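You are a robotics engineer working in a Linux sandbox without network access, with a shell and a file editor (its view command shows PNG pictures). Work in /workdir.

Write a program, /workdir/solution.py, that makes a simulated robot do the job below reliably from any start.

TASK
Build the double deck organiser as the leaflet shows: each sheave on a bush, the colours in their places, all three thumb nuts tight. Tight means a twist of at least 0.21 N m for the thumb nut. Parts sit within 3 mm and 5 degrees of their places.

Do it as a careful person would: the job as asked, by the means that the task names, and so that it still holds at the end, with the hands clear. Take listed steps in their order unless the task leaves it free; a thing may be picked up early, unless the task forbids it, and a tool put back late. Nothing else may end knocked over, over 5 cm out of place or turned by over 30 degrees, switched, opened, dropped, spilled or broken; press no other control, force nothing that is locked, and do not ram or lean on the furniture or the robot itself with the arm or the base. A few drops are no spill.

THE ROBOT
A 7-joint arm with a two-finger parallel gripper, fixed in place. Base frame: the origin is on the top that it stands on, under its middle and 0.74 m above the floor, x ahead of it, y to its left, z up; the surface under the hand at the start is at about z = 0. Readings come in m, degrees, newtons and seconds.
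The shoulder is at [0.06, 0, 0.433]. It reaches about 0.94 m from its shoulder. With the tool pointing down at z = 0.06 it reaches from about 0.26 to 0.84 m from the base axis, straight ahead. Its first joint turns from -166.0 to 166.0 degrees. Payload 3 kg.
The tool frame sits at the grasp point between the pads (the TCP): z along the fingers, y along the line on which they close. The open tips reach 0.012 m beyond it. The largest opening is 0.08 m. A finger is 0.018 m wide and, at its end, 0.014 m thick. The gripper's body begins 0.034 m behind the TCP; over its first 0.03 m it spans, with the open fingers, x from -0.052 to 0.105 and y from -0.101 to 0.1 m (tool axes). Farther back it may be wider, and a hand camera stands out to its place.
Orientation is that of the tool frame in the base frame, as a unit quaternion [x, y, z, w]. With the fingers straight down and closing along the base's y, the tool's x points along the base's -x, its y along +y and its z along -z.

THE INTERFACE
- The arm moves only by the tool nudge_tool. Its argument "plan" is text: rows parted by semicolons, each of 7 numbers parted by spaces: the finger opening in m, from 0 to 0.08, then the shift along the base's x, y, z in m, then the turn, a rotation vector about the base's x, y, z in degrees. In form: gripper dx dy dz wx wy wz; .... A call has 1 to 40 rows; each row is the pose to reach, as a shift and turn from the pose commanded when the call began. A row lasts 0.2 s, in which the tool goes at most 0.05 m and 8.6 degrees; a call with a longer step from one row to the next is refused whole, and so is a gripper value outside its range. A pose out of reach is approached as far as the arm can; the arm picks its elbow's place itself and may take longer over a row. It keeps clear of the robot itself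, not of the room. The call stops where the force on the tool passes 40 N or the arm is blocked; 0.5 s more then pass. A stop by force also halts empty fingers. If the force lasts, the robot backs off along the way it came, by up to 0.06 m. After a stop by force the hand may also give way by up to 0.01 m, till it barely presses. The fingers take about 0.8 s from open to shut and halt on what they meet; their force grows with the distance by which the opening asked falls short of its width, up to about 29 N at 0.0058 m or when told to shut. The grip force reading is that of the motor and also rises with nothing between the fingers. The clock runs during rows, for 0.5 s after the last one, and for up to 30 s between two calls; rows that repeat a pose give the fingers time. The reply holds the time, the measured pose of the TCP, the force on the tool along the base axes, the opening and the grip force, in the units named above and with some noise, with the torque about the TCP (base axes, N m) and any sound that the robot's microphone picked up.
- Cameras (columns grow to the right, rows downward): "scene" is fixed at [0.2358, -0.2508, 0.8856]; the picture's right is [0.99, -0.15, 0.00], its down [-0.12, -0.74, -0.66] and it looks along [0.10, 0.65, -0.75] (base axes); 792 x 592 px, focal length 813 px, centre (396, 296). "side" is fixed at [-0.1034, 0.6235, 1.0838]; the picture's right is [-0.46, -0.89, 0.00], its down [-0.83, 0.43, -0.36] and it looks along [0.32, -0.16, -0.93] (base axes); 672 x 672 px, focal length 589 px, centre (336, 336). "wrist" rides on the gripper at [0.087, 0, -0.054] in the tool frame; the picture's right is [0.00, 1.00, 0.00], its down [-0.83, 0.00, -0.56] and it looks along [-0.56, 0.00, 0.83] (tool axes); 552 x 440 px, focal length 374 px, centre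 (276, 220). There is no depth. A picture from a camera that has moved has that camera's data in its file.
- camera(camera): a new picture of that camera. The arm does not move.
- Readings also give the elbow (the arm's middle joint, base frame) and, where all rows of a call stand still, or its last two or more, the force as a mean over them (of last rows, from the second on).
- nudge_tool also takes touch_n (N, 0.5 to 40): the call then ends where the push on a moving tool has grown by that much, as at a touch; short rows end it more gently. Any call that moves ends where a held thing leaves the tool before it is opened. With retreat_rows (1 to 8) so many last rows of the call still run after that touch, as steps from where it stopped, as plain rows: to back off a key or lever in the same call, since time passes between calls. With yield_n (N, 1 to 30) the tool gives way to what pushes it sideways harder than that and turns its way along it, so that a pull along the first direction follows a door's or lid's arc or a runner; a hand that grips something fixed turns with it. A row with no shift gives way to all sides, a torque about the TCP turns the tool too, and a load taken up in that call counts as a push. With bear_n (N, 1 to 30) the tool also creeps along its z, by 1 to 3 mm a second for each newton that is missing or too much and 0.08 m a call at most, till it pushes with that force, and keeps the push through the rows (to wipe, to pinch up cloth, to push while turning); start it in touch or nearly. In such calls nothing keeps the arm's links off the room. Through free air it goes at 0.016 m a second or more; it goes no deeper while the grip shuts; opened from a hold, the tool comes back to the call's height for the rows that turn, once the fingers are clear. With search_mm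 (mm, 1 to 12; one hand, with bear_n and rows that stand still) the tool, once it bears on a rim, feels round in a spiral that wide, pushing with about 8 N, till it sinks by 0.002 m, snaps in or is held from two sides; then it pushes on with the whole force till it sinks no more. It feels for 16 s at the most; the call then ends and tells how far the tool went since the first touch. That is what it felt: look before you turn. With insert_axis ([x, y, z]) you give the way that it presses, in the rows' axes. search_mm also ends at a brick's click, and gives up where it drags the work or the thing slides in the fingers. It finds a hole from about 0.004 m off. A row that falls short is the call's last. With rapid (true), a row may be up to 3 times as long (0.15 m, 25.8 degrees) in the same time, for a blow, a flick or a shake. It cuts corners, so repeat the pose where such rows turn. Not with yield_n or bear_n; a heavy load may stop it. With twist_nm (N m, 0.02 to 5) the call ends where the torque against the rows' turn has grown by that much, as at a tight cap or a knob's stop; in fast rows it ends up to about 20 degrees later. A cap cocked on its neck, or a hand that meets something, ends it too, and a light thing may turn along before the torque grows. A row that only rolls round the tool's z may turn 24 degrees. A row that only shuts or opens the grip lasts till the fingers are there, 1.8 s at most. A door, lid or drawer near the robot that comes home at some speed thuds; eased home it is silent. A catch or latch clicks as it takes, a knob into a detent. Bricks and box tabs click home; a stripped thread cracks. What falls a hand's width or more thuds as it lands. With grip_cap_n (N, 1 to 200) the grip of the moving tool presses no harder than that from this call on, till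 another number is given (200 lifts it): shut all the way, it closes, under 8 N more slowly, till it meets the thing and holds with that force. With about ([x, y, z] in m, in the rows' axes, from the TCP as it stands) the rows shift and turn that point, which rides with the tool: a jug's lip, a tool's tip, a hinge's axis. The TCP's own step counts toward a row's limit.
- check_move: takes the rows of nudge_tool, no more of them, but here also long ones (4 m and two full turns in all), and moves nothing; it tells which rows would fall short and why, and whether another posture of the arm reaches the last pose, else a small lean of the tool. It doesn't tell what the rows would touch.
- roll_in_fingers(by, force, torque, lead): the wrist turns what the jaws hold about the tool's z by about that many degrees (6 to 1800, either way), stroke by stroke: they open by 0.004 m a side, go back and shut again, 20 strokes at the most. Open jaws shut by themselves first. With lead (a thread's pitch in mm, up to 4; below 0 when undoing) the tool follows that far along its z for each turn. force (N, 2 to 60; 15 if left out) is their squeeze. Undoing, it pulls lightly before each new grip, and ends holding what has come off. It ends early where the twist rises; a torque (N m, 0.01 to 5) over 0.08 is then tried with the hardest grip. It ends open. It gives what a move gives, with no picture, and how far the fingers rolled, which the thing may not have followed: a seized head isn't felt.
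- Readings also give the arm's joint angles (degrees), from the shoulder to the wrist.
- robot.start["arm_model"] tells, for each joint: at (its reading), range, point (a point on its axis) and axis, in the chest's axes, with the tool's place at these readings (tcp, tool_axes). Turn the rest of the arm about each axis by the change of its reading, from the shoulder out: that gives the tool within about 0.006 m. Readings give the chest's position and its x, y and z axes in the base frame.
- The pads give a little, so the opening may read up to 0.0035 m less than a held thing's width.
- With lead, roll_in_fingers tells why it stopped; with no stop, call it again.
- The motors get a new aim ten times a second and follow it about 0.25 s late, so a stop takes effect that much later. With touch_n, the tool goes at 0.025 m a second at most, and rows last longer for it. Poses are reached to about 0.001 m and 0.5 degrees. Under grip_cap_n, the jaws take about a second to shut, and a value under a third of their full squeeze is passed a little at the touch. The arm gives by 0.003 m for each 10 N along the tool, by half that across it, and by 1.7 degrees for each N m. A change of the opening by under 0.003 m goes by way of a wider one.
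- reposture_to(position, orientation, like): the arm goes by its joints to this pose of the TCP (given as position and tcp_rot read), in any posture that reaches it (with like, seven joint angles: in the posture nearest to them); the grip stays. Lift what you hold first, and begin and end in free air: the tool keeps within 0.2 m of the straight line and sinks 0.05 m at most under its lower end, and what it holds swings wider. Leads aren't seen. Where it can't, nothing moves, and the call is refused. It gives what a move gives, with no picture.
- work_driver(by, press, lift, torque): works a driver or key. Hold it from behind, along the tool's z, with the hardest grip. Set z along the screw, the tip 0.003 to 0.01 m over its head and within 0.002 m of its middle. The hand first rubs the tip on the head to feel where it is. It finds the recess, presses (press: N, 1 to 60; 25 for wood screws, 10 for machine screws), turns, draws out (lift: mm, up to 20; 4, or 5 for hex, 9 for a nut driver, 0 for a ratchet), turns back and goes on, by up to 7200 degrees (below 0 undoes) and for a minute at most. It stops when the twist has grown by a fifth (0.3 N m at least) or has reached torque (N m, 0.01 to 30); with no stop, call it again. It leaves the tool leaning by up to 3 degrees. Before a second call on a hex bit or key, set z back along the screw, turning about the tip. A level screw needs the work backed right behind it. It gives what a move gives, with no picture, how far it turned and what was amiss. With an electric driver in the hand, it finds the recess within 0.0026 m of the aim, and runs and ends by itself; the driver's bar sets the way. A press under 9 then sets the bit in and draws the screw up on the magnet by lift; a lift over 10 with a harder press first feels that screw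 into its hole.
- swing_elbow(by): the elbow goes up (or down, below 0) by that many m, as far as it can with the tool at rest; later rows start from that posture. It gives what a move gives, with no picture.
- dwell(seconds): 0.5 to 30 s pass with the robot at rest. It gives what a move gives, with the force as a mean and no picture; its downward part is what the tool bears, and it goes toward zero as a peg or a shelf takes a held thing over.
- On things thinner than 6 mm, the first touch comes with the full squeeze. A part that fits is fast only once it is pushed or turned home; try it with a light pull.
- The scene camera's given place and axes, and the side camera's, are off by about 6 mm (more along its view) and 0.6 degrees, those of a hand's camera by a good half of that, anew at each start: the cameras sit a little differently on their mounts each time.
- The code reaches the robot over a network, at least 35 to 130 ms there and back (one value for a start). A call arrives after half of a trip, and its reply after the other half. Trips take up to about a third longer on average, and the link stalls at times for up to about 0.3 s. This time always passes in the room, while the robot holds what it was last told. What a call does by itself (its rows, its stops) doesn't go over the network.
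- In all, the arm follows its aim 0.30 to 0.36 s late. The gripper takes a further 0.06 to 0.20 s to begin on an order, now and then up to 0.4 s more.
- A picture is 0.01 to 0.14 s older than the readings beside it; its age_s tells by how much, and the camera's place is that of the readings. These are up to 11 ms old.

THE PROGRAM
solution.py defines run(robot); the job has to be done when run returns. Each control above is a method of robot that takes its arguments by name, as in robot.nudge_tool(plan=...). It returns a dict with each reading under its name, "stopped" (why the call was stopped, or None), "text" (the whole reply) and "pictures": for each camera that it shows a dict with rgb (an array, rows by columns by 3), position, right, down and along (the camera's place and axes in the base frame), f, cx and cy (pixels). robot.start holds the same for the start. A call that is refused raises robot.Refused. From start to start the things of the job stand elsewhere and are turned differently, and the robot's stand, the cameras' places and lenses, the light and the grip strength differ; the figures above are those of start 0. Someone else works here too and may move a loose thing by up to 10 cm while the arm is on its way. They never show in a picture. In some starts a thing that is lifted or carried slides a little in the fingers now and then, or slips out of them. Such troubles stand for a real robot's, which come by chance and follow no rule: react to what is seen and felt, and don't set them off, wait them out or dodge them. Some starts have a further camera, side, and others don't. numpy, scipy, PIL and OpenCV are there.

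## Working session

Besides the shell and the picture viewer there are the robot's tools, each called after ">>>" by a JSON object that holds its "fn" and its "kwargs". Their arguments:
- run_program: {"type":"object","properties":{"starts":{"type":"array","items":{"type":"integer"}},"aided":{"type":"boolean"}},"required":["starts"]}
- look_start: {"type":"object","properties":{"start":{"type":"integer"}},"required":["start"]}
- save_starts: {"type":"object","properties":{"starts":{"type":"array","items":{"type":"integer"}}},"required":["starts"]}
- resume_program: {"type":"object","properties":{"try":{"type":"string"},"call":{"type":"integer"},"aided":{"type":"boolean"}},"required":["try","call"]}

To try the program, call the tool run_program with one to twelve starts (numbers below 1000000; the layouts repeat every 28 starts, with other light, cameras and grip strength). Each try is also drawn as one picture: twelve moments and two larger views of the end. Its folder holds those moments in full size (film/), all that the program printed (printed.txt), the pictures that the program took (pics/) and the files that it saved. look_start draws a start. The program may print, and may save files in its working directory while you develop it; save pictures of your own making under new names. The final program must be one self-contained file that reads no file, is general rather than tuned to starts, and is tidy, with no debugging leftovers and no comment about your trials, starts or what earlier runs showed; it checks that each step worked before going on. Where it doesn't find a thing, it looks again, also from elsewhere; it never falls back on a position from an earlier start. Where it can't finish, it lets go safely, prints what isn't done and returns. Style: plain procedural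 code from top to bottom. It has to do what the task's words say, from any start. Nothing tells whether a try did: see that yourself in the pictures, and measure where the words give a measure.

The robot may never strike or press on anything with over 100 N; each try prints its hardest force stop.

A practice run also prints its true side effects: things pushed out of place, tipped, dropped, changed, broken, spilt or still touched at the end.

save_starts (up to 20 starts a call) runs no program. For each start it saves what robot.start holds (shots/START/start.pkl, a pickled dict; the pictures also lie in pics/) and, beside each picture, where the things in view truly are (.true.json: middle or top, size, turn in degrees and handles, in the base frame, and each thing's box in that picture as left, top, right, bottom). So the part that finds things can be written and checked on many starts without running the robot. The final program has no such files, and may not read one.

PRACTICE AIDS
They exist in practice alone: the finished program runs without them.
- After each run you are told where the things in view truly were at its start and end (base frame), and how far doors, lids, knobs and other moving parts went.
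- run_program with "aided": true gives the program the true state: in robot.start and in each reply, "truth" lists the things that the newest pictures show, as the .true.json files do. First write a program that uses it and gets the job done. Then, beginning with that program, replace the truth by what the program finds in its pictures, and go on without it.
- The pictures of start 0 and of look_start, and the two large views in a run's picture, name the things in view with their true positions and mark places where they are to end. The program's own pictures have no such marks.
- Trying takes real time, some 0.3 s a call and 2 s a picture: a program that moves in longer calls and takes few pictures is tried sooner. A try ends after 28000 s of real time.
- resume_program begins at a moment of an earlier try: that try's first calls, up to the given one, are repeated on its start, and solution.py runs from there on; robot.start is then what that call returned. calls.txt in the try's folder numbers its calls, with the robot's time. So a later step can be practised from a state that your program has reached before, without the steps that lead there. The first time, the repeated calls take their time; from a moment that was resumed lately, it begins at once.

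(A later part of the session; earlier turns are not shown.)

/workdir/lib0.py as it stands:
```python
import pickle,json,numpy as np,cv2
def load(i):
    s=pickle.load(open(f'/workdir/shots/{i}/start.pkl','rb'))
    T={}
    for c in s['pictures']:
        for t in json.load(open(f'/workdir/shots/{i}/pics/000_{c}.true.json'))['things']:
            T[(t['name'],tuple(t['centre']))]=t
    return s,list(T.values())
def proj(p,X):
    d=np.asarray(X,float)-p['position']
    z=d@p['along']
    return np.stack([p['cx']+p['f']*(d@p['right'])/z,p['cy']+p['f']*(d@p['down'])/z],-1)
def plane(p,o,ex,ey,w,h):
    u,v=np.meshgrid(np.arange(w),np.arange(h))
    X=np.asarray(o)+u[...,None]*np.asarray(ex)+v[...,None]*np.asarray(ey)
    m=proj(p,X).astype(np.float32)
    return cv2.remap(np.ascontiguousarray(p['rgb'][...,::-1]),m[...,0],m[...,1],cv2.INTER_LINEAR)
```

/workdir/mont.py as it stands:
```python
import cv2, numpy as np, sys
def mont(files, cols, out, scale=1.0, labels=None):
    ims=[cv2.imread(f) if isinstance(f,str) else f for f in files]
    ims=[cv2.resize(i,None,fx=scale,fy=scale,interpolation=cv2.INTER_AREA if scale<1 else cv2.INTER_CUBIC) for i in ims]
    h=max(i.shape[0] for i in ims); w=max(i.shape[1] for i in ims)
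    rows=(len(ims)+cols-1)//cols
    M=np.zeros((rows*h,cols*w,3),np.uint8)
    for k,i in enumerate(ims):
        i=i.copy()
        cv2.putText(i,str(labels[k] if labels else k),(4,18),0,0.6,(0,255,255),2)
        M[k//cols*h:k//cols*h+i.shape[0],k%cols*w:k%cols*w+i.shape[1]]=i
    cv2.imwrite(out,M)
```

```bash
cd /workdir; cat src/i_work.py
```

```text
# ---------------------------------------------------------------- keeping track of the parts

def picture_edges(view):
    """Edges of a picture as doubled directions, in two channels."""
    level = cv2.GaussianBlur(np.log(view["rgb"].astype(np.float32) + 25.0), (0, 0), 1.0)
    dx, dy = (cv2.Sobel(level, -1, n, 1 - n, scale=1 / 8) for n in (1, 0))
    xx, yy, xy = ((a * b).sum(axis=2) for a, b in ((dx, dx), (dy, dy), (dx, dy)))
    return np.dstack([xx - yy, 2 * xy]) / (xx + yy + 0.003)[..., None]


def top_edges(part):
    """Points and tangents of the edges of a part's top."""
    if part["kind"] == "plate":
        points, normals = plate_outline()
    else:
        radius, bore, _ = RINGS[part["kind"]]
        points, normals = (np.concatenate(both) for both in zip(circle(radius - 0.0004), circle(bore + 0.0002)))
    points, tangents = (np.column_stack([z.real, z.imag, np.zeros(len(z))]) @ turn_z(part["yaw"]).T
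                        for z in (points, 1j * normals))
    return part["at"] + points + (height_of(part) - CHAMFERS[part["kind"]]) * UP, tangents


def side_edges(part, eye):
    """Points and tangents of the edges that a ring on its side shows to an eye."""
    radius, bore, height = RINGS[part["kind"]]
    middle = part["at"] + radius * UP
    axis, across = turn_z(part["yaw"]).T[:2]
    near = np.copysign(height / 2 - 0.0004, (eye - middle) @ axis) * axis
    ring = circle(1.0, 36)[0][:, None]
    out, round_about = ring.real * across + ring.imag * UP, ring.real * UP - ring.imag * across
    facing = out @ (eye - middle) > radius
    flanks = radius * out[facing != np.roll(facing, 1)][:, None] + np.linspace(-0.7, 0.7, 10)[:, None] * near
    points = np.r_[near + radius * out, near + bore * out[::2], radius * out[facing] - near, flanks.reshape(-1, 3)]
    tangents = np.r_[round_about, round_about[::2], round_about[facing], np.tile(axis, (flanks.size // 3, 1))]
    return middle + points, tangents


def edge_match(view, part, shifts):
    """For each shift of a part, how well its edges lie on those of the picture."""
    if "edges" not in view:
        view["edges"] = picture_edges(view)
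    points, tangents = side_edges(part, view["eye"]) if part["lying"] else top_edges(part)
    run = (project(view, points + 0.001 * tangents) - project(view, points)) @ [1, 1j]
    across = -(run / (abs(run) + 1e-9)) ** 2
    pixels = project(view, points + shifts[:, None])
    seen, field = sample(view["free"], pixels), sample(view["edges"], pixels)
    return (seen * (field[..., 0] * across.real + field[..., 1] * across.imag)).sum(axis=1) / seen.sum(axis=1).clip(40)


def pin_down(views, part, reach):
    """The part where these views show it, within reach of where it was expected."""
    turns = np.arange(-9, 9) * 10.0 if part["lying"] else np.arange(-4, 5) * 0.6 if part["kind"] == "plate" else np.zeros(1)
    for half, step, turns in ((reach, reach / 10, turns), (reach / 8, reach / 32, turns / 6)):
        shifts = level_grid((0, 0), half, step, 0.0).reshape(-1, 3)
        turned = [dict(part, yaw=part["yaw"] + turn) for turn in turns]
        scores = np.array([np.mean([edge_match(view, other, shifts) for view in views], axis=0) for other in turned])
        n, m = np.unravel_index(scores.argmax(), scores.shape)
        part = dict(turned[n], at=part["at"] + shifts[m], score=scores[n, m])
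    return part


def find_lying(job, views, name, centre, half):
    """The likeliest ring of this name on its side, among the spots where the table is hidden by nothing known."""
    kind = name.split()[-1]
    radius = RINGS[kind][0]
    grid = level_grid(centre, half, CELL, radius)
    table, seen = table_votes(views, grid)
    known = (height_map(job) > RACK_TOP + 0.001) | ~job["room"]["open"]
    covered = ((table <= 0.2 * seen) & (seen > 1) & ~known[cells(job["room"], grid)]).astype(np.float32)
    score = box_mean(covered, (0.006, 0.006), CELL)[0] - 0.5 * band_mean(covered, [radius + 0.008] * 2, [radius + 0.016] * 2, CELL)
    spots = [{"kind": kind, "name": name, "at": grid[cell] * [1, 1, 0], "yaw": 0.0, "lying": True}
             for cell in peaks(score, 5, 0.5)[:25]]
    found = [pin_down([view for view in views if sample(view["free"], project(view, spot["at"][None, None])) > 0] or views,
                      spot, 0.01) for spot in spots]
    trace(job, "lying", views=[views], found=found, scores=sorted(np.round([p["score"] for p in found], 2))[::-1][:4])
    found = [part for part in sift_finds(job, found) if not any(overlap(part, other) for other in job["parts"])]
    return [part for part in found[:1] if part["score"] > 0.33]


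def update_parts(job, views, centre, half, with_plates):
    """Bring the list of loose parts up to date with what these views show round a place."""
    room, heights = job["room"], height_map(dict(job, parts=[], racks=[]))
    eyes = np.array([view["eye"] for view in views])
    found = find_rings(views, centre, half, 0.001 if half > 0.15 else 0.0005, job["tint"])
    if with_plates:
        found += find_plates(views, centre, half + 0.1, 0.002, job["tint"])
    found = [part for part in sift_finds(job, found) if in_sight(room, heights, eyes, part["at"] + 0.022 * UP).any()]
    for view in views:
        view["table"], view["telling"] = table_mask(view, job["tint"]), view["free"]
    for part in job["parts"]:
        table, seen = table_votes(views, 0.7 * body(part)[None] + part["at"] + 0.003 * UP)
        same = [other for other in found if overlap(part, other)]
        if table.sum() > 0.3 * seen.sum() + 3:
            continue
        if not same or (part["kind"] == "plate" and not with_plates):
            found = [other for other in found if not overlap(part, other)] + [part]
        elif same[0]["name"] == part["name"]:
            same[0]["tries"] = part.get("tries", 0)
    job["parts"] = found


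def look_round(job, target, height, count):
    """Pictures of a place from several sides."""
    views = []
    for _ in range(count):
        if go_to_best(job, view_choices(job, target, height, views), 0.0):
            views.append(take_view(job))
    return views


def nearest_part(job, name, place, shun=0.0):
    """The part of this name nearest to a place, each failed try at one counting as so much farther."""
    alike = [part for part in job["parts"] if part["name"] == name]
    return min(alike, key=lambda part: np.linalg.norm(part["at"][:2] - place[:2]) + shun * part.get("tries", 0), default=None)


def forget(job, part):
    job["parts"] = [other for other in job["parts"] if other is not part]


def missing(job, name):
    return sum(part["name"] == name for part in job["parts"]) < sum(step[0] == name for step in job["steps"])


def search(job, name):
    """Look for a part where it was last, and then all over the table."""
    set_fingers(job, 0.08)
    for place, half in ((job["lost"], 0.26), (job["base"], 0.55)):
        if place is None or not missing(job, name):
            continue
        views = look_round(job, place * [1, 1, 0], 0.32, 3) if half < 0.5 else survey(job, place, WIDE_LOOKS)
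        if views:
            update_parts(job, views, place, half, "plate" in name)
            if missing(job, name) and "plate" not in name:
                job["parts"] += find_lying(job, views, name, place, half)
        trace(job, "searched", name=name, views=[views], found=job["parts"], missing=missing(job, name))
    job["lost"] = None


# ---------------------------------------------------------------- picking up and setting down

def holds(job):
    return abs(job["reading"]["opening"] + 0.001 - width_of(job["held"]["part"])) < 0.003


def note_loss(job):
    print("the", job["held"]["part"]["name"], "left the fingers")
    job["lost"], job["held"] = job["pose"][:3].copy(), None


def lower(job, pose, touch, step):
    """Go down to a pose, or till something is in the way. True if the tool got there."""
    return move(job, pose, step, touch_n=touch) or job["pose"][2] < pose[2] + 0.001


def rise_to(job, height):
    return move(job, np.r_[job["pose"][:2], max(job["pose"][2], height), job["pose"][3:]], 0.02)


def view_of_hand(job):
    """A picture that shows the held part, and the part where it should be in it."""
    view = take_view(job)
    view["free"][:] = True
    return view, dict(job["held"]["part"], at=view["tcp"] + view["tool"] @ job["held"]["offset"], yaw=job["pose"][3])


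def close_on(job, part):
    """Shut the fingers on a part and note where it is between them. True if they hold it."""
    set_fingers(job, 0.0)
    axes = measured_axes(job)
    offset = (part["at"] - job["reading"]["position"]) @ axes * [1, 0, 1]
    job["held"] = {"part": part, "offset": offset, "points": body(part) @ axes + offset, "grip": job["pose"].copy(),
                   "square": abs(job["pose"][4]) < 3 and not part["lying"]}
    if not holds(job):
        job["held"] = None
        set_fingers(job, min(width_of(part) + 0.012, 0.08))
    return job["held"] is not None


def check_grip(job):
    """See where along the pads the part has come to lie."""
    view, expected = view_of_hand(job)
    seen = pin_down([view], expected, 0.006)
    shift = (seen["at"] - expected["at"]) @ view["tool"]
    trace(job, "inhand", view=view, offset=job["held"]["offset"].copy(), part=expected, shift=np.round(1e3 * shift, 2), score=round(seen["score"], 2))
    job["held"]["offset"][0] += shift[0] * (1.0 if abs(shift[0]) > 0.0012 else 0.5) * (seen["score"] > 0.35)
    job["held"]["seen"] = (seen["at"] - view["tcp"]) @ view["tool"]


def check_slide(job):
    """See whether the part has slid down between the pads, and allow for it."""
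    view, expected = view_of_hand(job)
    drops = np.arange(-0.001, 0.012, 0.00025)
    scores = edge_match(view, dict(expected, at=view["tcp"] + view["tool"] @ job["held"]["seen"]), -drops[:, None] * UP)
    trace(job, "slide", view=view, offset=job["held"]["offset"].copy(), part=expected, drop=round(1e3 * drops[scores.argmax()], 2), score=round(scores.max(), 2))
    if scores.max() > 0.3 and drops[scores.argmax()] > 0.0008:
        job["held"]["offset"][2] += drops[scores.argmax()]


def hover_over(job, part):
    """Choose a grip for a part and go over it with the fingers opened to suit."""
    plain = [] if part["lying"] else grip_choices(job, part, [0], grip_offsets(part, False))
    choice = go_to_best(job, [choice for choice in plain if choice["cost"] < 5.5], HOVER)
    choice = choice or go_to_best(job, grip_choices(job, part, TILTS, grip_offsets(part, True)), HOVER)
    if choice and abs(job["opening"] - choice["opening"]) > 0.0005:
        set_fingers(job, choice["opening"])
    return choice


def look_closely(job, part, hidden):
    """Look at a part from over it or, where that view is blocked, from elsewhere. None if it has gone."""
    views = look_round(job, part["at"], 0.18, 2) if hidden or part["lying"] else [take_view(job)]
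    if not views:
        return None
    by_outline = part["kind"] == "plate" or part["lying"]
    if not by_outline:
        forget(job, part)
    update_parts(job, views, part["at"], 0.12, False)
    found = nearest_part(job, part["name"], part["at"])
    seen = None
    if found and np.linalg.norm(found["at"] - part["at"]) < 0.015:
        forget(job, found)
        seen = dict(pin_down(views, found, 0.006 if by_outline else 0.002), tries=part["tries"])
    trace(job, "close", views=[views], part=part, seen=seen, shift=seen and np.round(1e3 * (seen["at"] - part["at"]), 1), score=seen and round(seen["score"], 2))
    if seen and seen["score"] > 0.33:
        job["parts"].append(seen)
        return seen
    job["lost"] = part["at"]
    return None


def pick(job, part):
    """Grip a part and lift it, or draw it out of a corner. True if it is in the hand."""
    part["tries"] = part.get("tries", 0) + 1
    choice = hover_over(job, part)
    part = choice and look_closely(job, part, choice["hidden"])
    choice = part and hover_over(job, part)
    if not choice:
        return False
    pose, drawn = choice["pose"], abs(choice["aside"]) > 0.04
    trace(job, "grip", name=part["name"], cost=round(choice["cost"], 1), aside=choice["aside"], pose=np.round(pose, 4))
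    near = lower(job, shifted(pose, 0.02 * UP), 6.0, 0.02)
    if near and drawn:
        lower(job, shifted(pose, -0.004 * UP), 4.0, 0.002)
        send(job, np.array([job["pose"]] * 2), bear_n=3.0)
        adopt_measured_pose(job)
        set_fingers(job, 0.0)
        part["at"] = part["at"] - 0.04 * np.sign(choice["aside"]) * tool_axes(pose)[:, 1]
    elif near and lower(job, pose, 4.0, 0.005) and close_on(job, part):
        forget(job, part)
        if job["held"]["square"]:
            check_grip(job)
    rise_to(job, pose[2] + HOVER)
    if job["held"] and not holds(job):
        note_loss(job)
    return job["held"] is not None


def let_go(job):
    width = width_of(job["held"]["part"])
    job["held"] = None
    set_fingers(job, width + 0.008)


def set_down(job):
    """Put the held part on a clear spot of the table, turning it upright if it lay on its side."""
    held = job["held"]
    tilt = held["grip"][4] if not held["part"]["lying"] else 48.0 if held["grip"][4] < 12 else -25.0
    along = held["offset"][0] * (held["part"]["kind"] == "plate")
    choices = []
    for rank, spot in enumerate(clear_spots(job, held["part"])):
        part = dict(held["part"], at=spot, yaw=job["base"][2], lying=False, tries=0)
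        offsets = [(along, 0.0, width_of(part) + 0.012, 0.3 * rank)]
        choices += [dict(choice, part=part) for choice in grip_choices(job, part, [tilt], offsets)]
    choice = go_to_best(job, sorted(choices, key=lambda choice: choice["cost"]), 0.05)
    if not choice and holds(job):
        choice = go_to_best(job, [{"pose": held["grip"], "part": held["part"]}], HOVER)
    if choice and lower(job, shifted(choice["pose"], 0.015 * UP), 6.0, 0.015):
        lower(job, shifted(choice["pose"], -0.001 * UP), 3.0, 0.003)
    if not holds(job):
        note_loss(job)
    elif choice:
        let_go(job)
        job["parts"].append(choice["part"])
    rise_to(job, 0.1)


def fetch(job, name):
    """Get a part of this name squarely into the hand. False if that fails time and again."""
    for attempt in range(10):
        if job["held"]:
            set_down(job)
        if job["held"]:
            return False
        if missing(job, name) and (job["lost"] is not None or not nearest_part(job, name, job["base"])):
            search(job, name)
        part = nearest_part(job, name, job["base"], 0.1)
        if part is None and attempt > 2:
            return False
        if part and pick(job, part) and job["held"]["square"]:
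            return True
    return False


# ---------------------------------------------------------------- putting the parts in their places

def over_stud(job, stud, height, offset):
    """Poses with a point of the tool at a height on a stud's line and the jaws across the row, the nearer first."""
    place = on_base(job["base"], [stud, 0.0, height])
    yaws = yaw_within_range(job["base"][2] + np.array([0.0, 180.0]), place)
    costs = abs(yaws - job["pose"][3]) + 9 * (abs(yaws - bearing(place) - np.mean(YAW_RANGE)) - 125).clip(0)
    poses = [np.r_[place, yaw, 0.0] for yaw in yaws[np.argsort(costs)]]
    return [shifted(pose, -tool_axes(pose) @ offset) for pose in poses]


def bring_over(job, stud):
    """Carry the held part to just over its stud. True if it is still in the hand."""
    poses = over_stud(job, stud, STUD_TOP + 0.018, job["held"]["offset"])
    if not go_to_best(job, [{"pose": pose} for pose in poses], 0.0) or not holds(job):
        return False
    check_slide(job)
    lower(job, over_stud(job, stud, STUD_TOP + 0.004, job["held"]["offset"])[0], 6.0, 0.006)
    return holds(job)


def underside(job):
    return job["reading"]["position"][2] - job["held"]["offset"][2]


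def rub(job):
    """Bear on the held part and work it about a little."""
    angles = np.linspace(0, 6 * np.pi, 36)
    swell = np.sin(angles / 6) ** 0.5
    wobble = np.column_stack([0.0012 * np.cos(angles), 0.0012 * np.sin(angles), 0 * angles, 0.8 * np.sin(1.7 * angles), 0 * angles])
    send(job, job["pose"] + np.nan_to_num(swell)[:, None] * wobble, bear_n=8.0)


def feel_down(job, stud, seat):
    """Feel the held part down its stud, working it free where it catches. True if it is well on."""
    kind = job["held"]["part"]["kind"]
    floor = max(NUT_START if kind == "nut" else seat, LOWEST_TCP - job["held"]["offset"][2])
    on = {"nut": NUT_START + 0.002, "sheave": seat + RINGS["bush"][2] - 0.004}.get(kind, STUD_TOP - 0.01)
    goal = over_stud(job, stud, floor - 0.001, job["held"]["offset"])[0]
    catches = 0
    while catches < 4 and holds(job) and underside(job) > floor + 0.0012:
        before = underside(job)
        move(job, goal, 0.003, touch_n=8.0)
        trace(job, "insert", name=job["held"]["part"]["name"], under=round(underside(job), 4), force=job["reading"]["force"],
              off=np.round(1e3 * (job["reading"]["position"] - goal[:3]), 1))
        if holds(job) and underside(job) > max(before - 0.001, floor + 0.0012):
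            catches += 1
            if catches % 2:
                send(job, np.array([job["pose"]] * 3), bear_n=8.0, search_mm=2.0 if underside(job) < on else 5.0)
            else:
                rub(job)
            adopt_measured_pose(job)
            trace(job, "search", n=catches, stopped=job["reading"]["stopped"], under=round(underside(job), 4))
        goal[:2] = job["pose"][:2]
    return holds(job) and underside(job) < on


def feel_top(job, part, stud, seat):
    """Press on a part with the finger tips, either side of the stud. How far is its top above where it belongs?"""
    top = seat + height_of(part)
    pose = over_stud(job, stud, top - 0.003, TIP * UP)[0]
    rise_to(job, max(job["pose"][2], top + TIP) + 0.018)
    job["opening"] = 0.028 if part["kind"] == "sheave" else 0.0135
    move(job, np.r_[pose[:2], job["pose"][2], pose[3:]], 0.015)
    set_fingers(job, job["opening"])
    touched = not move(job, pose, 0.003, touch_n=6.0) or job["reading"]["force"][2] > 2.5
    excess = job["reading"]["position"][2] - TIP - top
    trace(job, "feel", name=part["name"], excess=round(1e3 * excess, 1), force=job["reading"]["force"], touched=touched)
    rise_to(job, STUD_TOP + 0.04)
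    return excess if touched else -1.0


def grip_again(job, part, stud, height):
    """Take hold of a part that sits on its stud at this height."""
    part = dict(part, at=on_base(job["base"], [stud, 0.0, height]), yaw=job["base"][2])
    pose = over_stud(job, stud, max(height + 0.003 * (part["kind"] != "plate"), LOWEST_TCP - TIP), TIP * UP)[0]
    set_fingers(job, width_of(part) + 0.014)
    move(job, np.r_[pose[:2], job["pose"][2], pose[3:]], 0.015)
    return lower(job, pose, 6.0, 0.005) and close_on(job, part)


def roll(job, **how):
    job["reading"] = job["robot"].roll_in_fingers(force=15, **how)
    job["opening"] = job["reading"]["opening"]
    adopt_measured_pose(job)
    trace(job, "roll", rolled=job["reading"].get("fingers rolled"), stopped=job["reading"]["stopped"], pose=np.round(job["pose"], 4))
    return job["reading"]["stopped"]


def bears_twist(job):
    """Grip the nut between the fingers and try it. True if it stands the proof twist."""
    set_fingers(job, 0.0)
    gripped = abs(job["reading"]["opening"] - 2 * RINGS["nut"][0]) < 0.004
    slack = max(-job["reading"]["ft_torque"][2], 0.0)
    before = job["reading"]["ft_torque"][2]; yaw = job["pose"][3]
    send(job, job["pose"] - np.arange(1, 41)[:, None] * [0, 0, 0, 0.2, 0], twist_nm=PROOF + slack)
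    stood = gripped and "torque" in (job["reading"]["stopped"] or "")
    trace(job, "twist", before=before, turned=round(job["pose"][3] - yaw, 2), stopped=job["reading"]["stopped"], after=job["reading"]["ft_torque"][2])
    set_fingers(job, 0.04)
    return stood


def screw_down(job):
    """Run the held nut down its stud and tighten it. True if it then bears the twist."""
    job["held"] = None
    return any(roll(job, by=1800, torque=TIGHTEN, lead=PITCH) and bears_twist(job) for _ in range(6))


def settle(job, stud, seat):
    """Leave the held part on its stud and check it, taking it again if it sits high. True once it is home."""
    part = job["held"]["part"]
    for attempt in range(3):
        tight = screw_down(job) if part["kind"] == "nut" else let_go(job) is None
        excess = feel_top(job, part, stud, seat)
        if abs(excess) < 0.0013 and tight:
            job["built"].append(body(dict(part, yaw=job["base"][2])) + on_base(job["base"], [stud, 0.0, seat]))
            return True
        if excess < -0.002 or not grip_again(job, part, stud, seat + excess):
            break
        if part["kind"] == "nut":
            roll(job, by=-900, lead=-PITCH)
            close_on(job, dict(part, at=job["pose"][:3] - 0.015 * UP))
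        if not job["held"] or attempt == 2 or not feel_down(job, stud, seat):
            break
    if not job["held"]:
        job["lost"] = job["pose"][:3].copy()
    return False


def fit(job, name, stud, seat):
    """Put a part in its place. True once it is felt to sit there."""
    for _ in range(6):
        if not fetch(job, name):
            return False
        if bring_over(job, stud) and feel_down(job, stud, seat) and settle(job, stud, seat):
            return True
        if job["held"] and holds(job):
            rise_to(job, STUD_TOP + 0.04)
        if job["held"] and not holds(job):
            note_loss(job)
    return False


def get_to_know(job):
    """Find the base, the room round it and the parts. False if the base is not to be seen."""
    base = locate_base(job)
    if base is None:
        return False
    wide, close = survey(job, base, WIDE_LOOKS), survey(job, base, CLOSE_LOOKS)
    matches = match_features(wide + close)
    job["mount"], base, support = calibrate(wide + close, matches, base)
    job["base"] = base = face_label(wide + close, base)
    job["tint"] = tint = table_tint(wide + close, base)
    job["room"] = map_room(wide, matches, base, tint)
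    job["parts"] = sift_finds(job, find_rings(wide, base, 0.55, 0.001, tint) + find_plates(wide, base, 0.45, 0.002, tint))
    map_other_things(job["room"], wide, base, job["parts"])
    job["racks"] = [rack_under(part) for part in job["parts"] if part["kind"] == "plate" and part["at"][2] > 0]
    job["built"] = [on_base(base, block((-x, -y, 0), (x, y, z), 0.05)) for x, y, z in (WOOD, BED)]
    job["built"] += [on_base(base, drum(0.004, 0.0, STUD_TOP, 0.004) + [stud, 0, 0]) for stud in STUDS]
    trace(job, "survey", base=np.round(base, 4), support=support, parts=len(job["parts"]), views=(wide, close), room=job["room"], found=job["parts"], mount=job["mount"])
    return support > 300


def run(robot):
    steps = [(name, stud, seat) for names, seat in LAYERS for name, stud in zip(names, STUDS if len(names) == 3 else [0.0])]
    job = {"robot": robot, "reading": robot.start, "opening": 0.08, "mount": np.zeros(6), "steps": steps, "held": None, "lost": None}
    adopt_measured_pose(job)
    if get_to_know(job):
        while steps and fit(job, *steps[0]):
            steps.pop(0)
        if job["held"]:
            set_down(job)
        rise_to(job, 0.2)
    print("not done: " + ", ".join(step[0] for step in steps) if steps else "the organiser is built and its nuts are tight")
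```

```bash
cd /workdir; for s in 2 3; do echo "== $s"; cat runs/017_start$s/printed.txt | tail -8; grep -n "^#" runs/017_start$s/log.txt | tail -42 | cut -c1-200; done
```

```text
== 2
not done: black sheave, cover plate, nut, nut, nut
184:#36 slide drop=0.75 score=0.43
187:#37 insert name=green sheave under=0.0309 force=[-0.3, 0.3, 0.6] off=[-0.2 -0.2  0.7]
193:#38 feel name=green sheave excess=0.4 force=[-0.7, 0.3, 1.2] touched=True
198:#39 close shift=[0.2 0.4 0. ] score=0.69
200:#40 grip name=middle plate cost=2.5 aside=0.0 pose=[ 0.4842  0.218   0.0255 48.6     0.    ]
204:#41 inhand shift=[-0.53 -0.03 -0.  ] score=0.78
208:#42 slide drop=-0.25 score=0.68
211:#43 insert name=middle plate under=0.0368 force=[0.0, -0.2, 0.6] off=[ 0.  -0.5  0.8]
217:#44 feel name=middle plate excess=0.3 force=[-0.3, -0.5, 0.6] touched=True
222:#45 close shift=[-0.3 -0.7  0. ] score=0.78
225:#46 grip name=bush cost=1.3 aside=0.0 pose=[ 0.7342  0.1635  0.015  70.      0.    ]
229:#47 inhand shift=[-0.8   0.09 -0.  ] score=0.61
233:#48 slide drop=0.0 score=0.55
236:#49 insert name=bush under=0.0429 force=[-0.2, 0.2, 2.7] off=[-0.1 -0.1  0.9]
242:#50 feel name=bush excess=0.3 force=[-0.2, -0.1, 0.2] touched=True
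247:#51 close shift=None score=None
254:#52 searched name=bush missing=False
258:#53 close shift=[-0.2 -0.4  0. ] score=0.8
260:#54 grip name=bush cost=1.3 aside=0.0 pose=[  0.6562   0.2391   0.015  -15.       0.    ]
264:#55 inhand shift=[-0.4   0.11  0.  ] score=0.63
268:#56 slide drop=0.0 score=0.56
271:#57 insert name=bush under=0.0431 force=[-0.8, 1.0, -0.1] off=[ 0.  -0.1  1.1]
277:#58 feel name=bush excess=0.3 force=[-0.7, -1.0, 1.0] touched=True
282:#59 close shift=[-0.1  0.1  0. ] score=0.79
285:#60 grip name=bush cost=1.3 aside=0.0 pose=[ 0.3451  0.1635  0.015  45.      0.    ]
289:#61 inhand shift=[-0.42 -0.11  0.  ] score=0.51
293:#62 slide drop=0.0 score=0.47
296:#63 insert name=bush under=0.0429 force=[0.1, -0.4, 1.4] off=[-0.4  0.5  0.9]
302:#64 feel name=bush excess=0.1 force=[-0.2, 0.0, 1.1] touched=True
307:#65 close shift=[-0.  -0.4  0. ] score=0.71
310:#66 grip name=yellow sheave cost=1.3 aside=0.0 pose=[ 0.3189  0.0887  0.015  45.      0.    ]
314:#67 inhand shift=[-0.27 -0.   -0.  ] score=0.56
318:#68 slide drop=0.0 score=0.44
321:#69 insert name=yellow sheave under=0.0428 force=[0.0, -0.5, -0.4] off=[-0.1  0.2  0.8]
327:#70 feel name=yellow sheave excess=0.2 force=[0.2, 0.1, -0.1] touched=True
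332:#71 close shift=[-0.6 -0.4  0. ] score=0.76
334:#72 grip name=blue sheave cost=3.9 aside=0.0 pose=[  0.3962  -0.234    0.015  -60.       0.    ]
338:#73 inhand shift=[0. 0. 0.] score=0.46
342:#74 slide drop=0.25 score=0.48
345:#75 insert name=blue sheave under=0.0433 force=[-0.1, -0.2, 3.2] off=[ 0.4 -0.4  1.3]
351:#76 feel name=blue sheave excess=0.4 force=[-0.7, -0.2, 0.9] touched=True
374:#77 searched name=black sheave missing=False
== 3
not done: black sheave, cover plate, nut, nut, nut
193:#44 insert name=middle plate under=0.06 force=[1.2, 1.0, 0.9] off=[-0.4 -0.7 24. ]
195:#45 insert name=middle plate under=0.0371 force=[-3.2, 1.3, 6.0] off=[0.7 0.  1.1]
201:#46 feel name=middle plate excess=0.4 force=[-0.3, -0.3, 0.8] touched=True
206:#47 close shift=[ 0.1 -0.1  0. ] score=0.77
208:#48 grip name=bush cost=1.3 aside=0.0 pose=[ 0.6037  0.3018  0.015  45.      0.    ]
212:#49 inhand shift=[ 0.13  0.13 -0.  ] score=0.53
216:#50 slide drop=0.0 score=0.57
219:#51 insert name=bush under=0.0763 force=[0.1, -0.2, 0.5] off=[ 0.6  0.1 34.3]
221:#52 insert name=bush under=0.0448 force=[-5.4, -0.8, 4.1] off=[-0.8 -0.5  2.8]
223:#53 insert name=bush under=0.0445 force=[-5.2, -0.9, 3.4] off=[-0.8 -0.5  2.5]
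225:#54 search n=1 stopped=None under=0.0429
231:#55 feel name=bush excess=0.4 force=[-0.5, -0.1, 1.5] touched=True
236:#56 close shift=[-0.3  0.   0. ] score=0.83
239:#57 grip name=bush cost=1.3 aside=0.0 pose=[ 0.5492  0.307   0.015  45.      0.    ]
243:#58 inhand shift=[-0.29  0.29 -0.  ] score=0.53
247:#59 slide drop=0.0 score=0.58
250:#60 insert name=bush under=0.0429 force=[-5.6, -1.0, 2.7] off=[ 0.3 -0.2  0.9]
256:#61 feel name=bush excess=0.3 force=[0.8, 0.6, 0.2] touched=True
261:#62 close shift=[-0.2 -0.2  0. ] score=0.83
263:#63 grip name=bush cost=1.3 aside=0.0 pose=[ 0.6613  0.295   0.015  45.      0.    ]
271:#64 close shift=None score=None
278:#65 searched name=bush missing=False
282:#66 close shift=[0.  0.4 0. ] score=0.8
285:#67 grip name=bush cost=1.3 aside=0.0 pose=[  0.6373   0.2176   0.015  -35.       0.    ]
289:#68 inhand shift=[-0.6   0.19 -0.  ] score=0.56
293:#69 slide drop=0.0 score=0.55
296:#70 insert name=bush under=0.0581 force=[-1.0, -1.0, -0.9] off=[ 0.4  0.4 16.1]
298:#71 insert name=bush under=0.0431 force=[2.1, -0.5, 0.9] off=[-0.8 -0.5  1.1]
304:#72 feel name=bush excess=0.6 force=[0.3, -0.8, 0.3] touched=True
310:#73 close shift=[-0.1  0.3  0. ] score=0.87
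313:#74 grip name=yellow sheave cost=1.8 aside=0.0 pose=[  0.2748  -0.0282   0.015  -85.       0.    ]
317:#75 inhand shift=[0.15 0.39 0.  ] score=0.52
322:#76 slide drop=0.0 score=0.64
325:#77 insert name=yellow sheave under=0.0432 force=[-0.2, -0.8, 2.6] off=[0.4 0.3 1.2]
331:#78 feel name=yellow sheave excess=0.1 force=[0.2, 0.3, 0.9] touched=True
336:#79 close shift=[-0.5 -0.3  0. ] score=0.71
339:#80 grip name=blue sheave cost=4.0 aside=0.0 pose=[ 0.3604 -0.1255  0.015  40.      0.    ]
343:#81 inhand shift=[-0.26  0.02  0.  ] score=0.59
347:#82 slide drop=0.0 score=0.57
350:#83 insert name=blue sheave under=0.0428 force=[-1.1, 0.2, 2.0] off=[ 0.2 -0.5  0.8]
356:#84 feel name=blue sheave excess=0.2 force=[-0.2, 0.4, 1.0] touched=True
379:#85 searched name=black sheave missing=False
```

```bash
cd /workdir; cat dev.py; ls runs/017_start2 | head -20; du -sh runs; df -h /workdir | tail -1; nproc; free -m
```

```text
import glob,pickle,time,json,os
for f in sorted(glob.glob('/workdir/src/[a-y]_*.py')): exec(open(f).read())
from lib0 import load
from mont import mont
def datasets():
    D={}
    for f in sorted(glob.glob('/workdir/runs/*/views.pkl')):
        D[int(f.split('start')[1].split('/')[0])]=f
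    return D
calls.txt
d001_survey.pkl
d002_close.pkl
d004_inhand.pkl
d005_slide.pkl
d008_close.pkl
d010_inhand.pkl
d011_slide.pkl
d014_close.pkl
d016_inhand.pkl
d017_slide.pkl
d020_close.pkl
d022_inhand.pkl
d023_slide.pkl
d026_searched.pkl
d027_close.pkl
d029_inhand.pkl
d030_slide.pkl
d033_close.pkl
d035_inhand.pkl
2.0G	runs
/dev/vda        252G  3.8G   78G   5% /
2
               total        used        free      shared  buff/cache   available
Mem:            3987         353        3191          13         670        3633
Swap:              0           0           0
```

```bash
cd /workdir; for s in 2 3; do echo "== $s"; sed -n '351,400p' runs/017_start$s/log.txt | cut -c1-260 | grep -v "nudge" | head -20; tail -4 runs/017_start$s/log.txt | cut -c1-260;  done
```

```text
== 2
#76 feel name=blue sheave excess=0.4 force=[-0.7, -0.2, 0.9] touched=True
#77 searched name=black sheave missing=False
  458 check would fall short: row 3, 4, 5, 6 (row 3: the arm would meet the robot's body; short by 0.003 m and 1.0 degrees; another posture of the arm reaches the last pose
  459 check would fall short: row 7, 8, 9, 10 (row 7: the arm would meet the robot's body; short by 0.004 m and 0.0 degrees; another posture of the arm reaches the last pos
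  460 check would fall short: row 7, 8, 9, 10 (row 7: the arm would meet the robot's body; short by 0.005 m and 0.0 degrees; another posture of the arm reaches the last pos
  461 check would fall short: row 4, 5, 6 (row 4: the arm would meet the robot's body; short by 0.137 m and 0.0 degrees; another posture of the arm reaches the last pose)
  462 check would fall short: row 8, 9, 10 (row 8: the arm would meet the robot's body; short by 0.138 m and 0.0 degrees; another posture of the arm reaches the last pose)
  463 check would fall short: row 8, 9, 10 (row 8: the arm would meet the robot's body; short by 0.138 m and 0.0 degrees; another posture of the arm reaches the last pose)
  464 check would fall short: row 5, 6, 7 (row 5: joint 2, 4 at its end (1 is at the shoulder); short by 0.129 m and 0.0 degrees; another posture of the arm reaches the las
  465 check would fall short: row 9, 10, 11 (row 9: joint 2, 4 at its end (1 is at the shoulder); short by 0.13 m and 0.0 degrees; another posture of the arm reaches the la
  466 check would fall short: row 9, 10, 11 (row 9: joint 2, 4 at its end (1 is at the shoulder); short by 0.13 m and 0.0 degrees; another posture of the arm reaches the la
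  467 check would fall short: row 3, 4, 5, 6 (row 3: the arm would meet the robot's body; short by 0.003 m and 1.0 degrees; another posture of the arm reaches the last pose
  468 check would fall short: row 7, 8, 9, 10 (row 7: the arm would meet the robot's body; short by 0.004 m and 0.0 degrees; another posture of the arm reaches the last pos
  469 check would fall short: row 7, 8, 9, 10 (row 7: the arm would meet the robot's body; short by 0.005 m and 0.0 degrees; another posture of the arm reaches the last pos
  470 check would fall short: row 4, 5, 6 (row 4: the arm would meet the robot's body; short by 0.137 m and 0.0 degrees; another posture of the arm reaches the last pose)
  471 check would fall short: row 8, 9, 10 (row 8: the arm would meet the robot's body; short by 0.138 m and 0.0 degrees; another posture of the arm reaches the last pose)
  472 check would fall short: row 8, 9, 10 (row 8: the arm would meet the robot's body; short by 0.138 m and 0.0 degrees; another posture of the arm reaches the last pose)
  473 check would fall short: row 5, 6, 7 (row 5: joint 2, 4 at its end (1 is at the shoulder); short by 0.129 m and 0.0 degrees; another posture of the arm reaches the las
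  474 check would fall short: row 9, 10, 11 (row 9: joint 2, 4 at its end (1 is at the shoulder); short by 0.13 m and 0.0 degrees; another posture of the arm reaches the la
  475 check would fall short: row 9, 10, 11 (row 9: joint 2, 4 at its end (1 is at the shoulder); short by 0.13 m and 0.0 degrees; another posture of the arm reaches the la
  785 check would fall short: row 6 (row 6: joint 3, 7 at its end (1 is at the shoulder); short by 0.034 m and 1.0 degrees; another posture of the arm reaches the last pose
  786 check would fall short: row 10 (row 10: joint 3, 7 at its end (1 is at the shoulder); short by 0.039 m and 0.0 degrees; another posture of the arm reaches the last po
  787 check would fall short: row 10 (row 10: joint 3, 7 at its end (1 is at the shoulder); short by 0.039 m and 0.0 degrees; another posture of the arm reaches the last po
  788 nudge 2  t792/1107 [0.5745, 0.0705, 0.3802] F[-0.5, 0.5, 0.4] o0.0796 j7 -20 el 0.74  
== 3
#84 feel name=blue sheave excess=0.2 force=[-0.2, 0.4, 1.0] touched=True
#85 searched name=black sheave missing=False
  436 check would fall short: row 3, 4, 5 (row 3: the arm would meet the robot's body; short by 0.08 m and 0.0 degrees; another posture of the arm reaches the last pose)
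  437 check would fall short: row 5, 6, 7 (row 5: the arm would meet the robot's body; short by 0.079 m and 0.0 degrees; another posture of the arm reaches the last pose)
  438 check would fall short: row 5, 6, 7 (row 5: the arm would meet the robot's body; short by 0.077 m and 0.0 degrees; another posture of the arm reaches the last pose)
  439 check would fall short: row 3, 4, 5 (row 3: the arm would meet the robot's body; short by 0.08 m and 0.0 degrees; another posture of the arm reaches the last pose)
  440 check would fall short: row 5, 6, 7 (row 5: the arm would meet the robot's body; short by 0.078 m and 0.0 degrees; another posture of the arm reaches the last pose)
  441 check would fall short: row 5, 6, 7 (row 5: the arm would meet the robot's body; short by 0.077 m and 0.0 degrees; another posture of the arm reaches the last pose)
  442 check would fall short: row 3, 4, 5 (row 3: the arm would meet the robot's body; short by 0.08 m and 0.0 degrees; another posture of the arm reaches the last pose)
  443 check would fall short: row 5, 6, 7 (row 5: the arm would meet the robot's body; short by 0.078 m and 0.0 degrees; another posture of the arm reaches the last pose)
  444 check would fall short: row 5, 6, 7 (row 5: the arm would meet the robot's body; short by 0.077 m and 0.0 degrees; another posture of the arm reaches the last pose)
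  445 check would fall short: row 3, 4, 5 (row 3: the arm would meet the robot's body; short by 0.08 m and 0.0 degrees; another posture of the arm reaches the last pose)
  446 check would fall short: row 5, 6, 7 (row 5: the arm would meet the robot's body; short by 0.073 m and 0.0 degrees; another posture of the arm reaches the last pose)
  447 check would fall short: row 5, 6, 7 (row 5: the arm would meet the robot's body; short by 0.075 m and 0.0 degrees; another posture of the arm reaches the last pose)
  448 check would fall short: row 3, 4, 5 (row 3: the arm would meet the robot's body; short by 0.08 m and 0.0 degrees; another posture of the arm reaches the last pose)
  449 check would fall short: row 5, 6, 7 (row 5: the arm would meet the robot's body; short by 0.075 m and 0.0 degrees; another posture of the arm reaches the last pose)
  450 check would fall short: row 5, 6, 7 (row 5: the arm would meet the robot's body; short by 0.075 m and 0.0 degrees; another posture of the arm reaches the last pose)
  451 check would fall short: row 3, 4, 5 (row 3: the arm would meet the robot's body; short by 0.077 m and 0.0 degrees; another posture of the arm reaches the last pose)
  452 check would fall short: row 6, 7, 8 (row 6: the arm would meet the robot's body; short by 0.073 m and 0.0 degrees; another posture of the arm reaches the last pose)
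  453 check would fall short: row 6, 7, 8 (row 6: the arm would meet the robot's body; short by 0.072 m and 0.0 degrees; another posture of the arm reaches the last pose)
  913 check would fall short: row 3, 4, 5 (row 3: the arm would meet the robot's body; short by 0.078 m and 0.0 degrees; another posture of the arm reaches the last pose)
  914 check would fall short: row 6, 7, 8 (row 6: the arm would meet the robot's body; short by 0.076 m and 0.0 degrees; another posture of the arm reaches the last pose)
  915 check would fall short: row 6, 7, 8 (row 6: the arm would meet the robot's body; short by 0.076 m and 0.0 degrees; another posture of the arm reaches the last pose)
  916 nudge 2  t832/1136 [0.5747, 0.0709, 0.3798] F[-0.9, 0.4, 0.5] o0.0799 j7 -23 el 0.74  
```

```bash
cd /workdir; cat > t7.py <<'E'
import sys,pickle,numpy as np,glob
np.set_printoptions(suppress=True,precision=3)
for f in sys.argv[1:]:
    d=pickle.load(open(f,'rb'))
    print(f)
    for p in d['found']: print('  ',p['name'],p['at'],round(p['score'],2),p['lying'],p.get('tries'))
E
python3 t7.py runs/017_start2/d001_survey.pkl runs/017_start2/d077* runs/017_start3/d001_survey.pkl runs/017_start3/d085*; python3 - <<'E'
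import pickle
d=pickle.load(open('/workdir/runs/017_start3/d001_survey.pkl','rb'))
print(d['truth'][:3])
E
cat mont.py; ls runs/017_start2 | tail -8
```

```text
runs/017_start2/d001_survey.pkl
   middle plate [0.484 0.218 0.014] 0.87 False None
   cover plate [0.54  0.169 0.014] 0.68 False None
   white sheave [ 0.416 -0.055  0.   ] 0.94 False None
   yellow sheave [0.319 0.089 0.   ] 0.9 False None
   bush [0.345 0.163 0.   ] 0.89 False None
   red sheave [0.418 0.051 0.   ] 0.86 False None
   bush [0.657 0.24  0.   ] 0.86 False None
   bush [ 0.528 -0.087  0.   ] 0.86 False None
   blue sheave [ 0.395 -0.23   0.   ] 0.85 False None
   bush [0.607 0.151 0.   ] 0.85 False None
   bush [0.673 0.16  0.   ] 0.83 False None
   bush [0.734 0.164 0.   ] 0.81 False None
   nut [0.397 0.311 0.   ] 0.8 False None
   green sheave [0.242 0.047 0.   ] 0.74 False None
   nut [0.538 0.407 0.   ] 0.73 False None
   nut [0.651 0.308 0.   ] 0.7 False None
   black sheave [0.207 0.138 0.   ] 0.62 False None
runs/017_start2/d077_searched.pkl
   nut [0.397 0.311 0.   ] 0.76 False 0
   nut [0.538 0.407 0.   ] 0.76 False 0
   black sheave [0.208 0.137 0.   ] 0.73 False None
   nut [0.651 0.307 0.   ] 0.71 False 0
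   cover plate [0.54  0.169 0.014] 0.68 False None
runs/017_start3/d001_survey.pkl
   middle plate [0.438 0.16  0.014] 0.87 False None
   cover plate [0.498 0.117 0.014] 0.67 False None
   white sheave [ 0.457 -0.139  0.   ] 0.94 False None
   yellow sheave [ 0.275 -0.029  0.   ] 0.92 False None
   red sheave [0.37  0.004 0.   ] 0.88 False None
   bush [0.654 0.166 0.   ] 0.83 False None
   nut [0.435 0.265 0.   ] 0.82 False None
   bush [0.662 0.295 0.   ] 0.82 False None
   bush [0.728 0.206 0.   ] 0.81 False None
   bush [0.604 0.302 0.   ] 0.81 False None
   blue sheave [ 0.361 -0.125  0.   ] 0.8 False None
   bush [0.706 0.264 0.   ] 0.8 False None
   bush [0.549 0.307 0.   ] 0.79 False None
   green sheave [0.245 0.146 0.   ] 0.77 False None
   black sheave [0.29 0.08 0.  ] 0.77 False None
   nut [0.473 0.424 0.   ] 0.76 False None
   nut [0.407 0.355 0.   ] 0.75 False None
runs/017_start3/d085_searched.pkl
   nut [0.435 0.265 0.   ] 0.8 False 0
   nut [0.473 0.423 0.   ] 0.79 False 0
   black sheave [0.291 0.08  0.   ] 0.77 False None
   nut [0.407 0.354 0.   ] 0.75 False 0
   cover plate [0.498 0.117 0.014] 0.67 False None
[{'name': 'axle bush', 'centre': [0.662, 0.295, 0.008], 'size': [0.02, 0.02, 0.015], 'yaw': 115.0, 'tilt': 0, 'foot_top_z': [0.0, 0.015]}, {'name': 'red sheave', 'centre': [0.37, 0.004, 0.007], 'size': [0.05, 0.05, 0.014], 'yaw': -155.0, 'tilt': 0, 'foot_top_z': [0.0, 0.014]}, {'name': 'axle bush', 'centre': [0.55, 0.307, 0.008], 'size': [0.02, 0.02, 0.015], 'yaw': -52.0, 'tilt': 0, 'foot_top_z': [0.0, 0.015]}]
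import cv2, numpy as np, sys
def mont(files, cols, out, scale=1.0, labels=None):
    ims=[cv2.imread(f) if isinstance(f,str) else f for f in files]
    ims=[cv2.resize(i,None,fx=scale,fy=scale,interpolation=cv2.INTER_AREA if scale<1 else cv2.INTER_CUBIC) for i in ims]
    h=max(i.shape[0] for i in ims); w=max(i.shape[1] for i in ims)
    rows=(len(ims)+cols-1)//cols
    M=np.zeros((rows*h,cols*w,3),np.uint8)
    for k,i in enumerate(ims):
        i=i.copy()
        cv2.putText(i,str(labels[k] if labels else k),(4,18),0,0.6,(0,255,255),2)
        M[k//cols*h:k//cols*h+i.shape[0],k%cols*w:k%cols*w+i.shape[1]]=i
    cv2.imwrite(out,M)
d074_slide.pkl
d077_searched.pkl
film
film.png
log.txt
pics
printed.txt
solution.py
```

```bash
cd /workdir; sed -n '356,380p' runs/017_start3/log.txt | cut -c1-200; grep -n "check" runs/017_start3/log.txt | sed -n '1,90p' | cut -c1-170 | awk '{$1="";$2="";print}' | sort | uniq -c | sort -rn | head -30; sed -n '430,440p' runs/017_start3/calls.txt | cut -c1-300; ls runs/017_start3/film
```

```text
#84 feel name=blue sheave excess=0.2 force=[-0.2, 0.4, 1.0] touched=True
  392 nudge 4  t656/689 [0.5647, 0.0357, 0.12] F[-0.5, -0.2, -0.5] o0.0275 j7 -50 el 0.67  
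  393 nudge 1  t658/690 [0.5649, 0.0358, 0.1201] F[-0.7, 0.1, -0.3] o0.0799 j7 -50 el 0.67  
  395 nudge 14  t661/692 [0.5647, 0.0346, 0.3892] F[0.6, -0.1, -0.7] o0.0799 j7 -40 el 0.75  
  396 nudge 13  t665/693 [0.4511, -0.1207, 0.3909] F[-0.1, -0.4, 0.0] o0.0799 j7 8 el 0.76  
  397 nudge 12  t668/695 [0.3239, -0.1949, 0.3892] F[-0.5, 0.0, 0.0] o0.0799 j7 46 el 0.73  
  400 nudge 2  t669/697 [0.3241, -0.1947, 0.3923] F[0.5, -0.2, -0.3] o0.0799 j7 46 el 0.73  
  401 nudge 6  t671/698 [0.331, -0.1728, 0.3919] F[-0.9, 0.3, -0.5] o0.0799 j7 28 el 0.73  
  404 nudge 4  t673/700 [0.3813, -0.1607, 0.3915] F[0.2, -0.3, -0.3] o0.0799 j7 28 el 0.76  
  405 nudge 2  t674/701 [0.3802, -0.1603, 0.3805] F[0.4, 0.0, -0.1] o0.0799 j7 27 el 0.76  
  408 nudge 15  t678/704 [0.3327, 0.0979, 0.3808] F[0.4, -0.1, -0.4] o0.0799 j7 46 el 0.74  
  409 nudge 2  t680/705 [0.3322, 0.099, 0.3755] F[-0.4, -0.7, -0.5] o0.0799 j7 46 el 0.74  
  412 nudge 12  t683/708 [0.4829, 0.2622, 0.3747] F[0.1, 0.7, -0.5] o0.0799 j7 56 el 0.75  
  415 nudge 12  t686/711 [0.6441, 0.0982, 0.3755] F[-0.2, -0.5, 0.7] o0.0799 j7 41 el 0.70  
  418 nudge 11  t690/713 [0.4901, -0.0578, 0.3743] F[-0.2, 0.0, -0.7] o0.0799 j7 27 el 0.75  
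  421 nudge 2  t691/716 [0.4897, -0.0571, 0.3862] F[-0.1, 0.0, 0.1] o0.0799 j7 27 el 0.76  
  422 nudge 6  t693/717 [0.5105, 0.037, 0.385] F[-0.3, 0.0, -0.3] o0.0799 j7 40 el 0.76  
  425 nudge 17  t697/720 [0.4741, 0.169, 0.387] F[0.4, -0.3, 0.3] o0.0799 j7 -19 el 0.76  
  426 nudge 2  t698/721 [0.4735, 0.1695, 0.3803] F[-0.3, -0.2, 0.1] o0.0799 j7 -19 el 0.75  
  429 nudge 2  t700/723 [0.4743, 0.169, 0.3853] F[0.0, 0.0, 0.1] o0.0799 j7 -19 el 0.76  
  430 nudge 18  t704/725 [0.4823, 0.0508, 0.387] F[0.1, -0.4, 0.3] o0.0799 j7 -103 el 0.76  
  433 nudge 20  t709/729 [0.5741, 0.0709, 0.386] F[-0.5, 0.7, 0.9] o0.0799 j7 -23 el 0.74  
  434 nudge 2  t711/729 [0.5746, 0.071, 0.3798] F[0.2, -0.2, 0.2] o0.0799 j7 -23 el 0.74  
#85 searched name=black sheave missing=False
  436 check would fall short: row 3, 4, 5 (row 3: the arm would meet the robot's body; short by 0.08 m and 0.0 degrees; another posture of the arm reaches the last pose)
     20   check would fall short: row 3, 4, 5 (row 3: the arm would meet the robot's body; short by 0.08 m and 0.0 degrees; another posture of the arm reaches the last po
     12   check would fall short: row 5, 6, 7 (row 5: the arm would meet the robot's body; short by 0.077 m and 0.0 degrees; another posture of the arm reaches the last p
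     12   check would fall short: row 5, 6, 7 (row 5: the arm would meet the robot's body; short by 0.075 m and 0.0 degrees; another posture of the arm reaches the last p
     10   check would fall short: row 6, 7, 8 (row 6: the arm would meet the robot's body; short by 0.073 m and 0.0 degrees; another posture of the arm reaches the last p
      8   check would fall short: row 5, 6, 7 (row 5: the arm would meet the robot's body; short by 0.078 m and 0.0 degrees; another posture of the arm reaches the last p
      7   check would fall short: row 3, 4, 5 (row 3: the arm would meet the robot's body; short by 0.077 m and 0.0 degrees; another posture of the arm reaches the last p
      6   check would fall short: row 6, 7, 8 (row 6: the arm would meet the robot's body; short by 0.076 m and 0.0 degrees; another posture of the arm reaches the last p
      4   check would fall short: row 5, 6, 7 (row 5: the arm would meet the robot's body; short by 0.079 m and 0.0 degrees; another posture of the arm reaches the last p
      4   check would fall short: row 5, 6, 7 (row 5: the arm would meet the robot's body; short by 0.073 m and 0.0 degrees; another posture of the arm reaches the last p
      3   check would fall short: row 6, 7, 8 (row 6: the arm would meet the robot's body; short by 0.072 m and 0.0 degrees; another posture of the arm reaches the last p
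      3   check would fall short: row 3, 4, 5 (row 3: the arm would meet the robot's body; short by 0.078 m and 0.0 degrees; another posture of the arm reaches the last p
      1   check would fall short: row 4, 5, 6, 7 (row 4: joint 7 at its end (1 is at the shoulder); short by 0.002 m and 103.0 degrees; another posture of the arm reaches t
430 704.2 s nudge_tool
431 704.3 s camera
432 704.4 s check_move
433 709.4 s nudge_tool
434 710.6 s nudge_tool
435 710.6 s camera
436 716.5 s check_move
437 716.6 s check_move
438 716.7 s check_move
439 716.8 s check_move
440 716.9 s check_move
00_0s.png
01_25s.png
02_63s.png
03_112s.png
04_146s.png
05_210s.png
06_262s.png
07_365s.png
08_459s.png
09_570s.png
10_781s.png
11_832s.png
```

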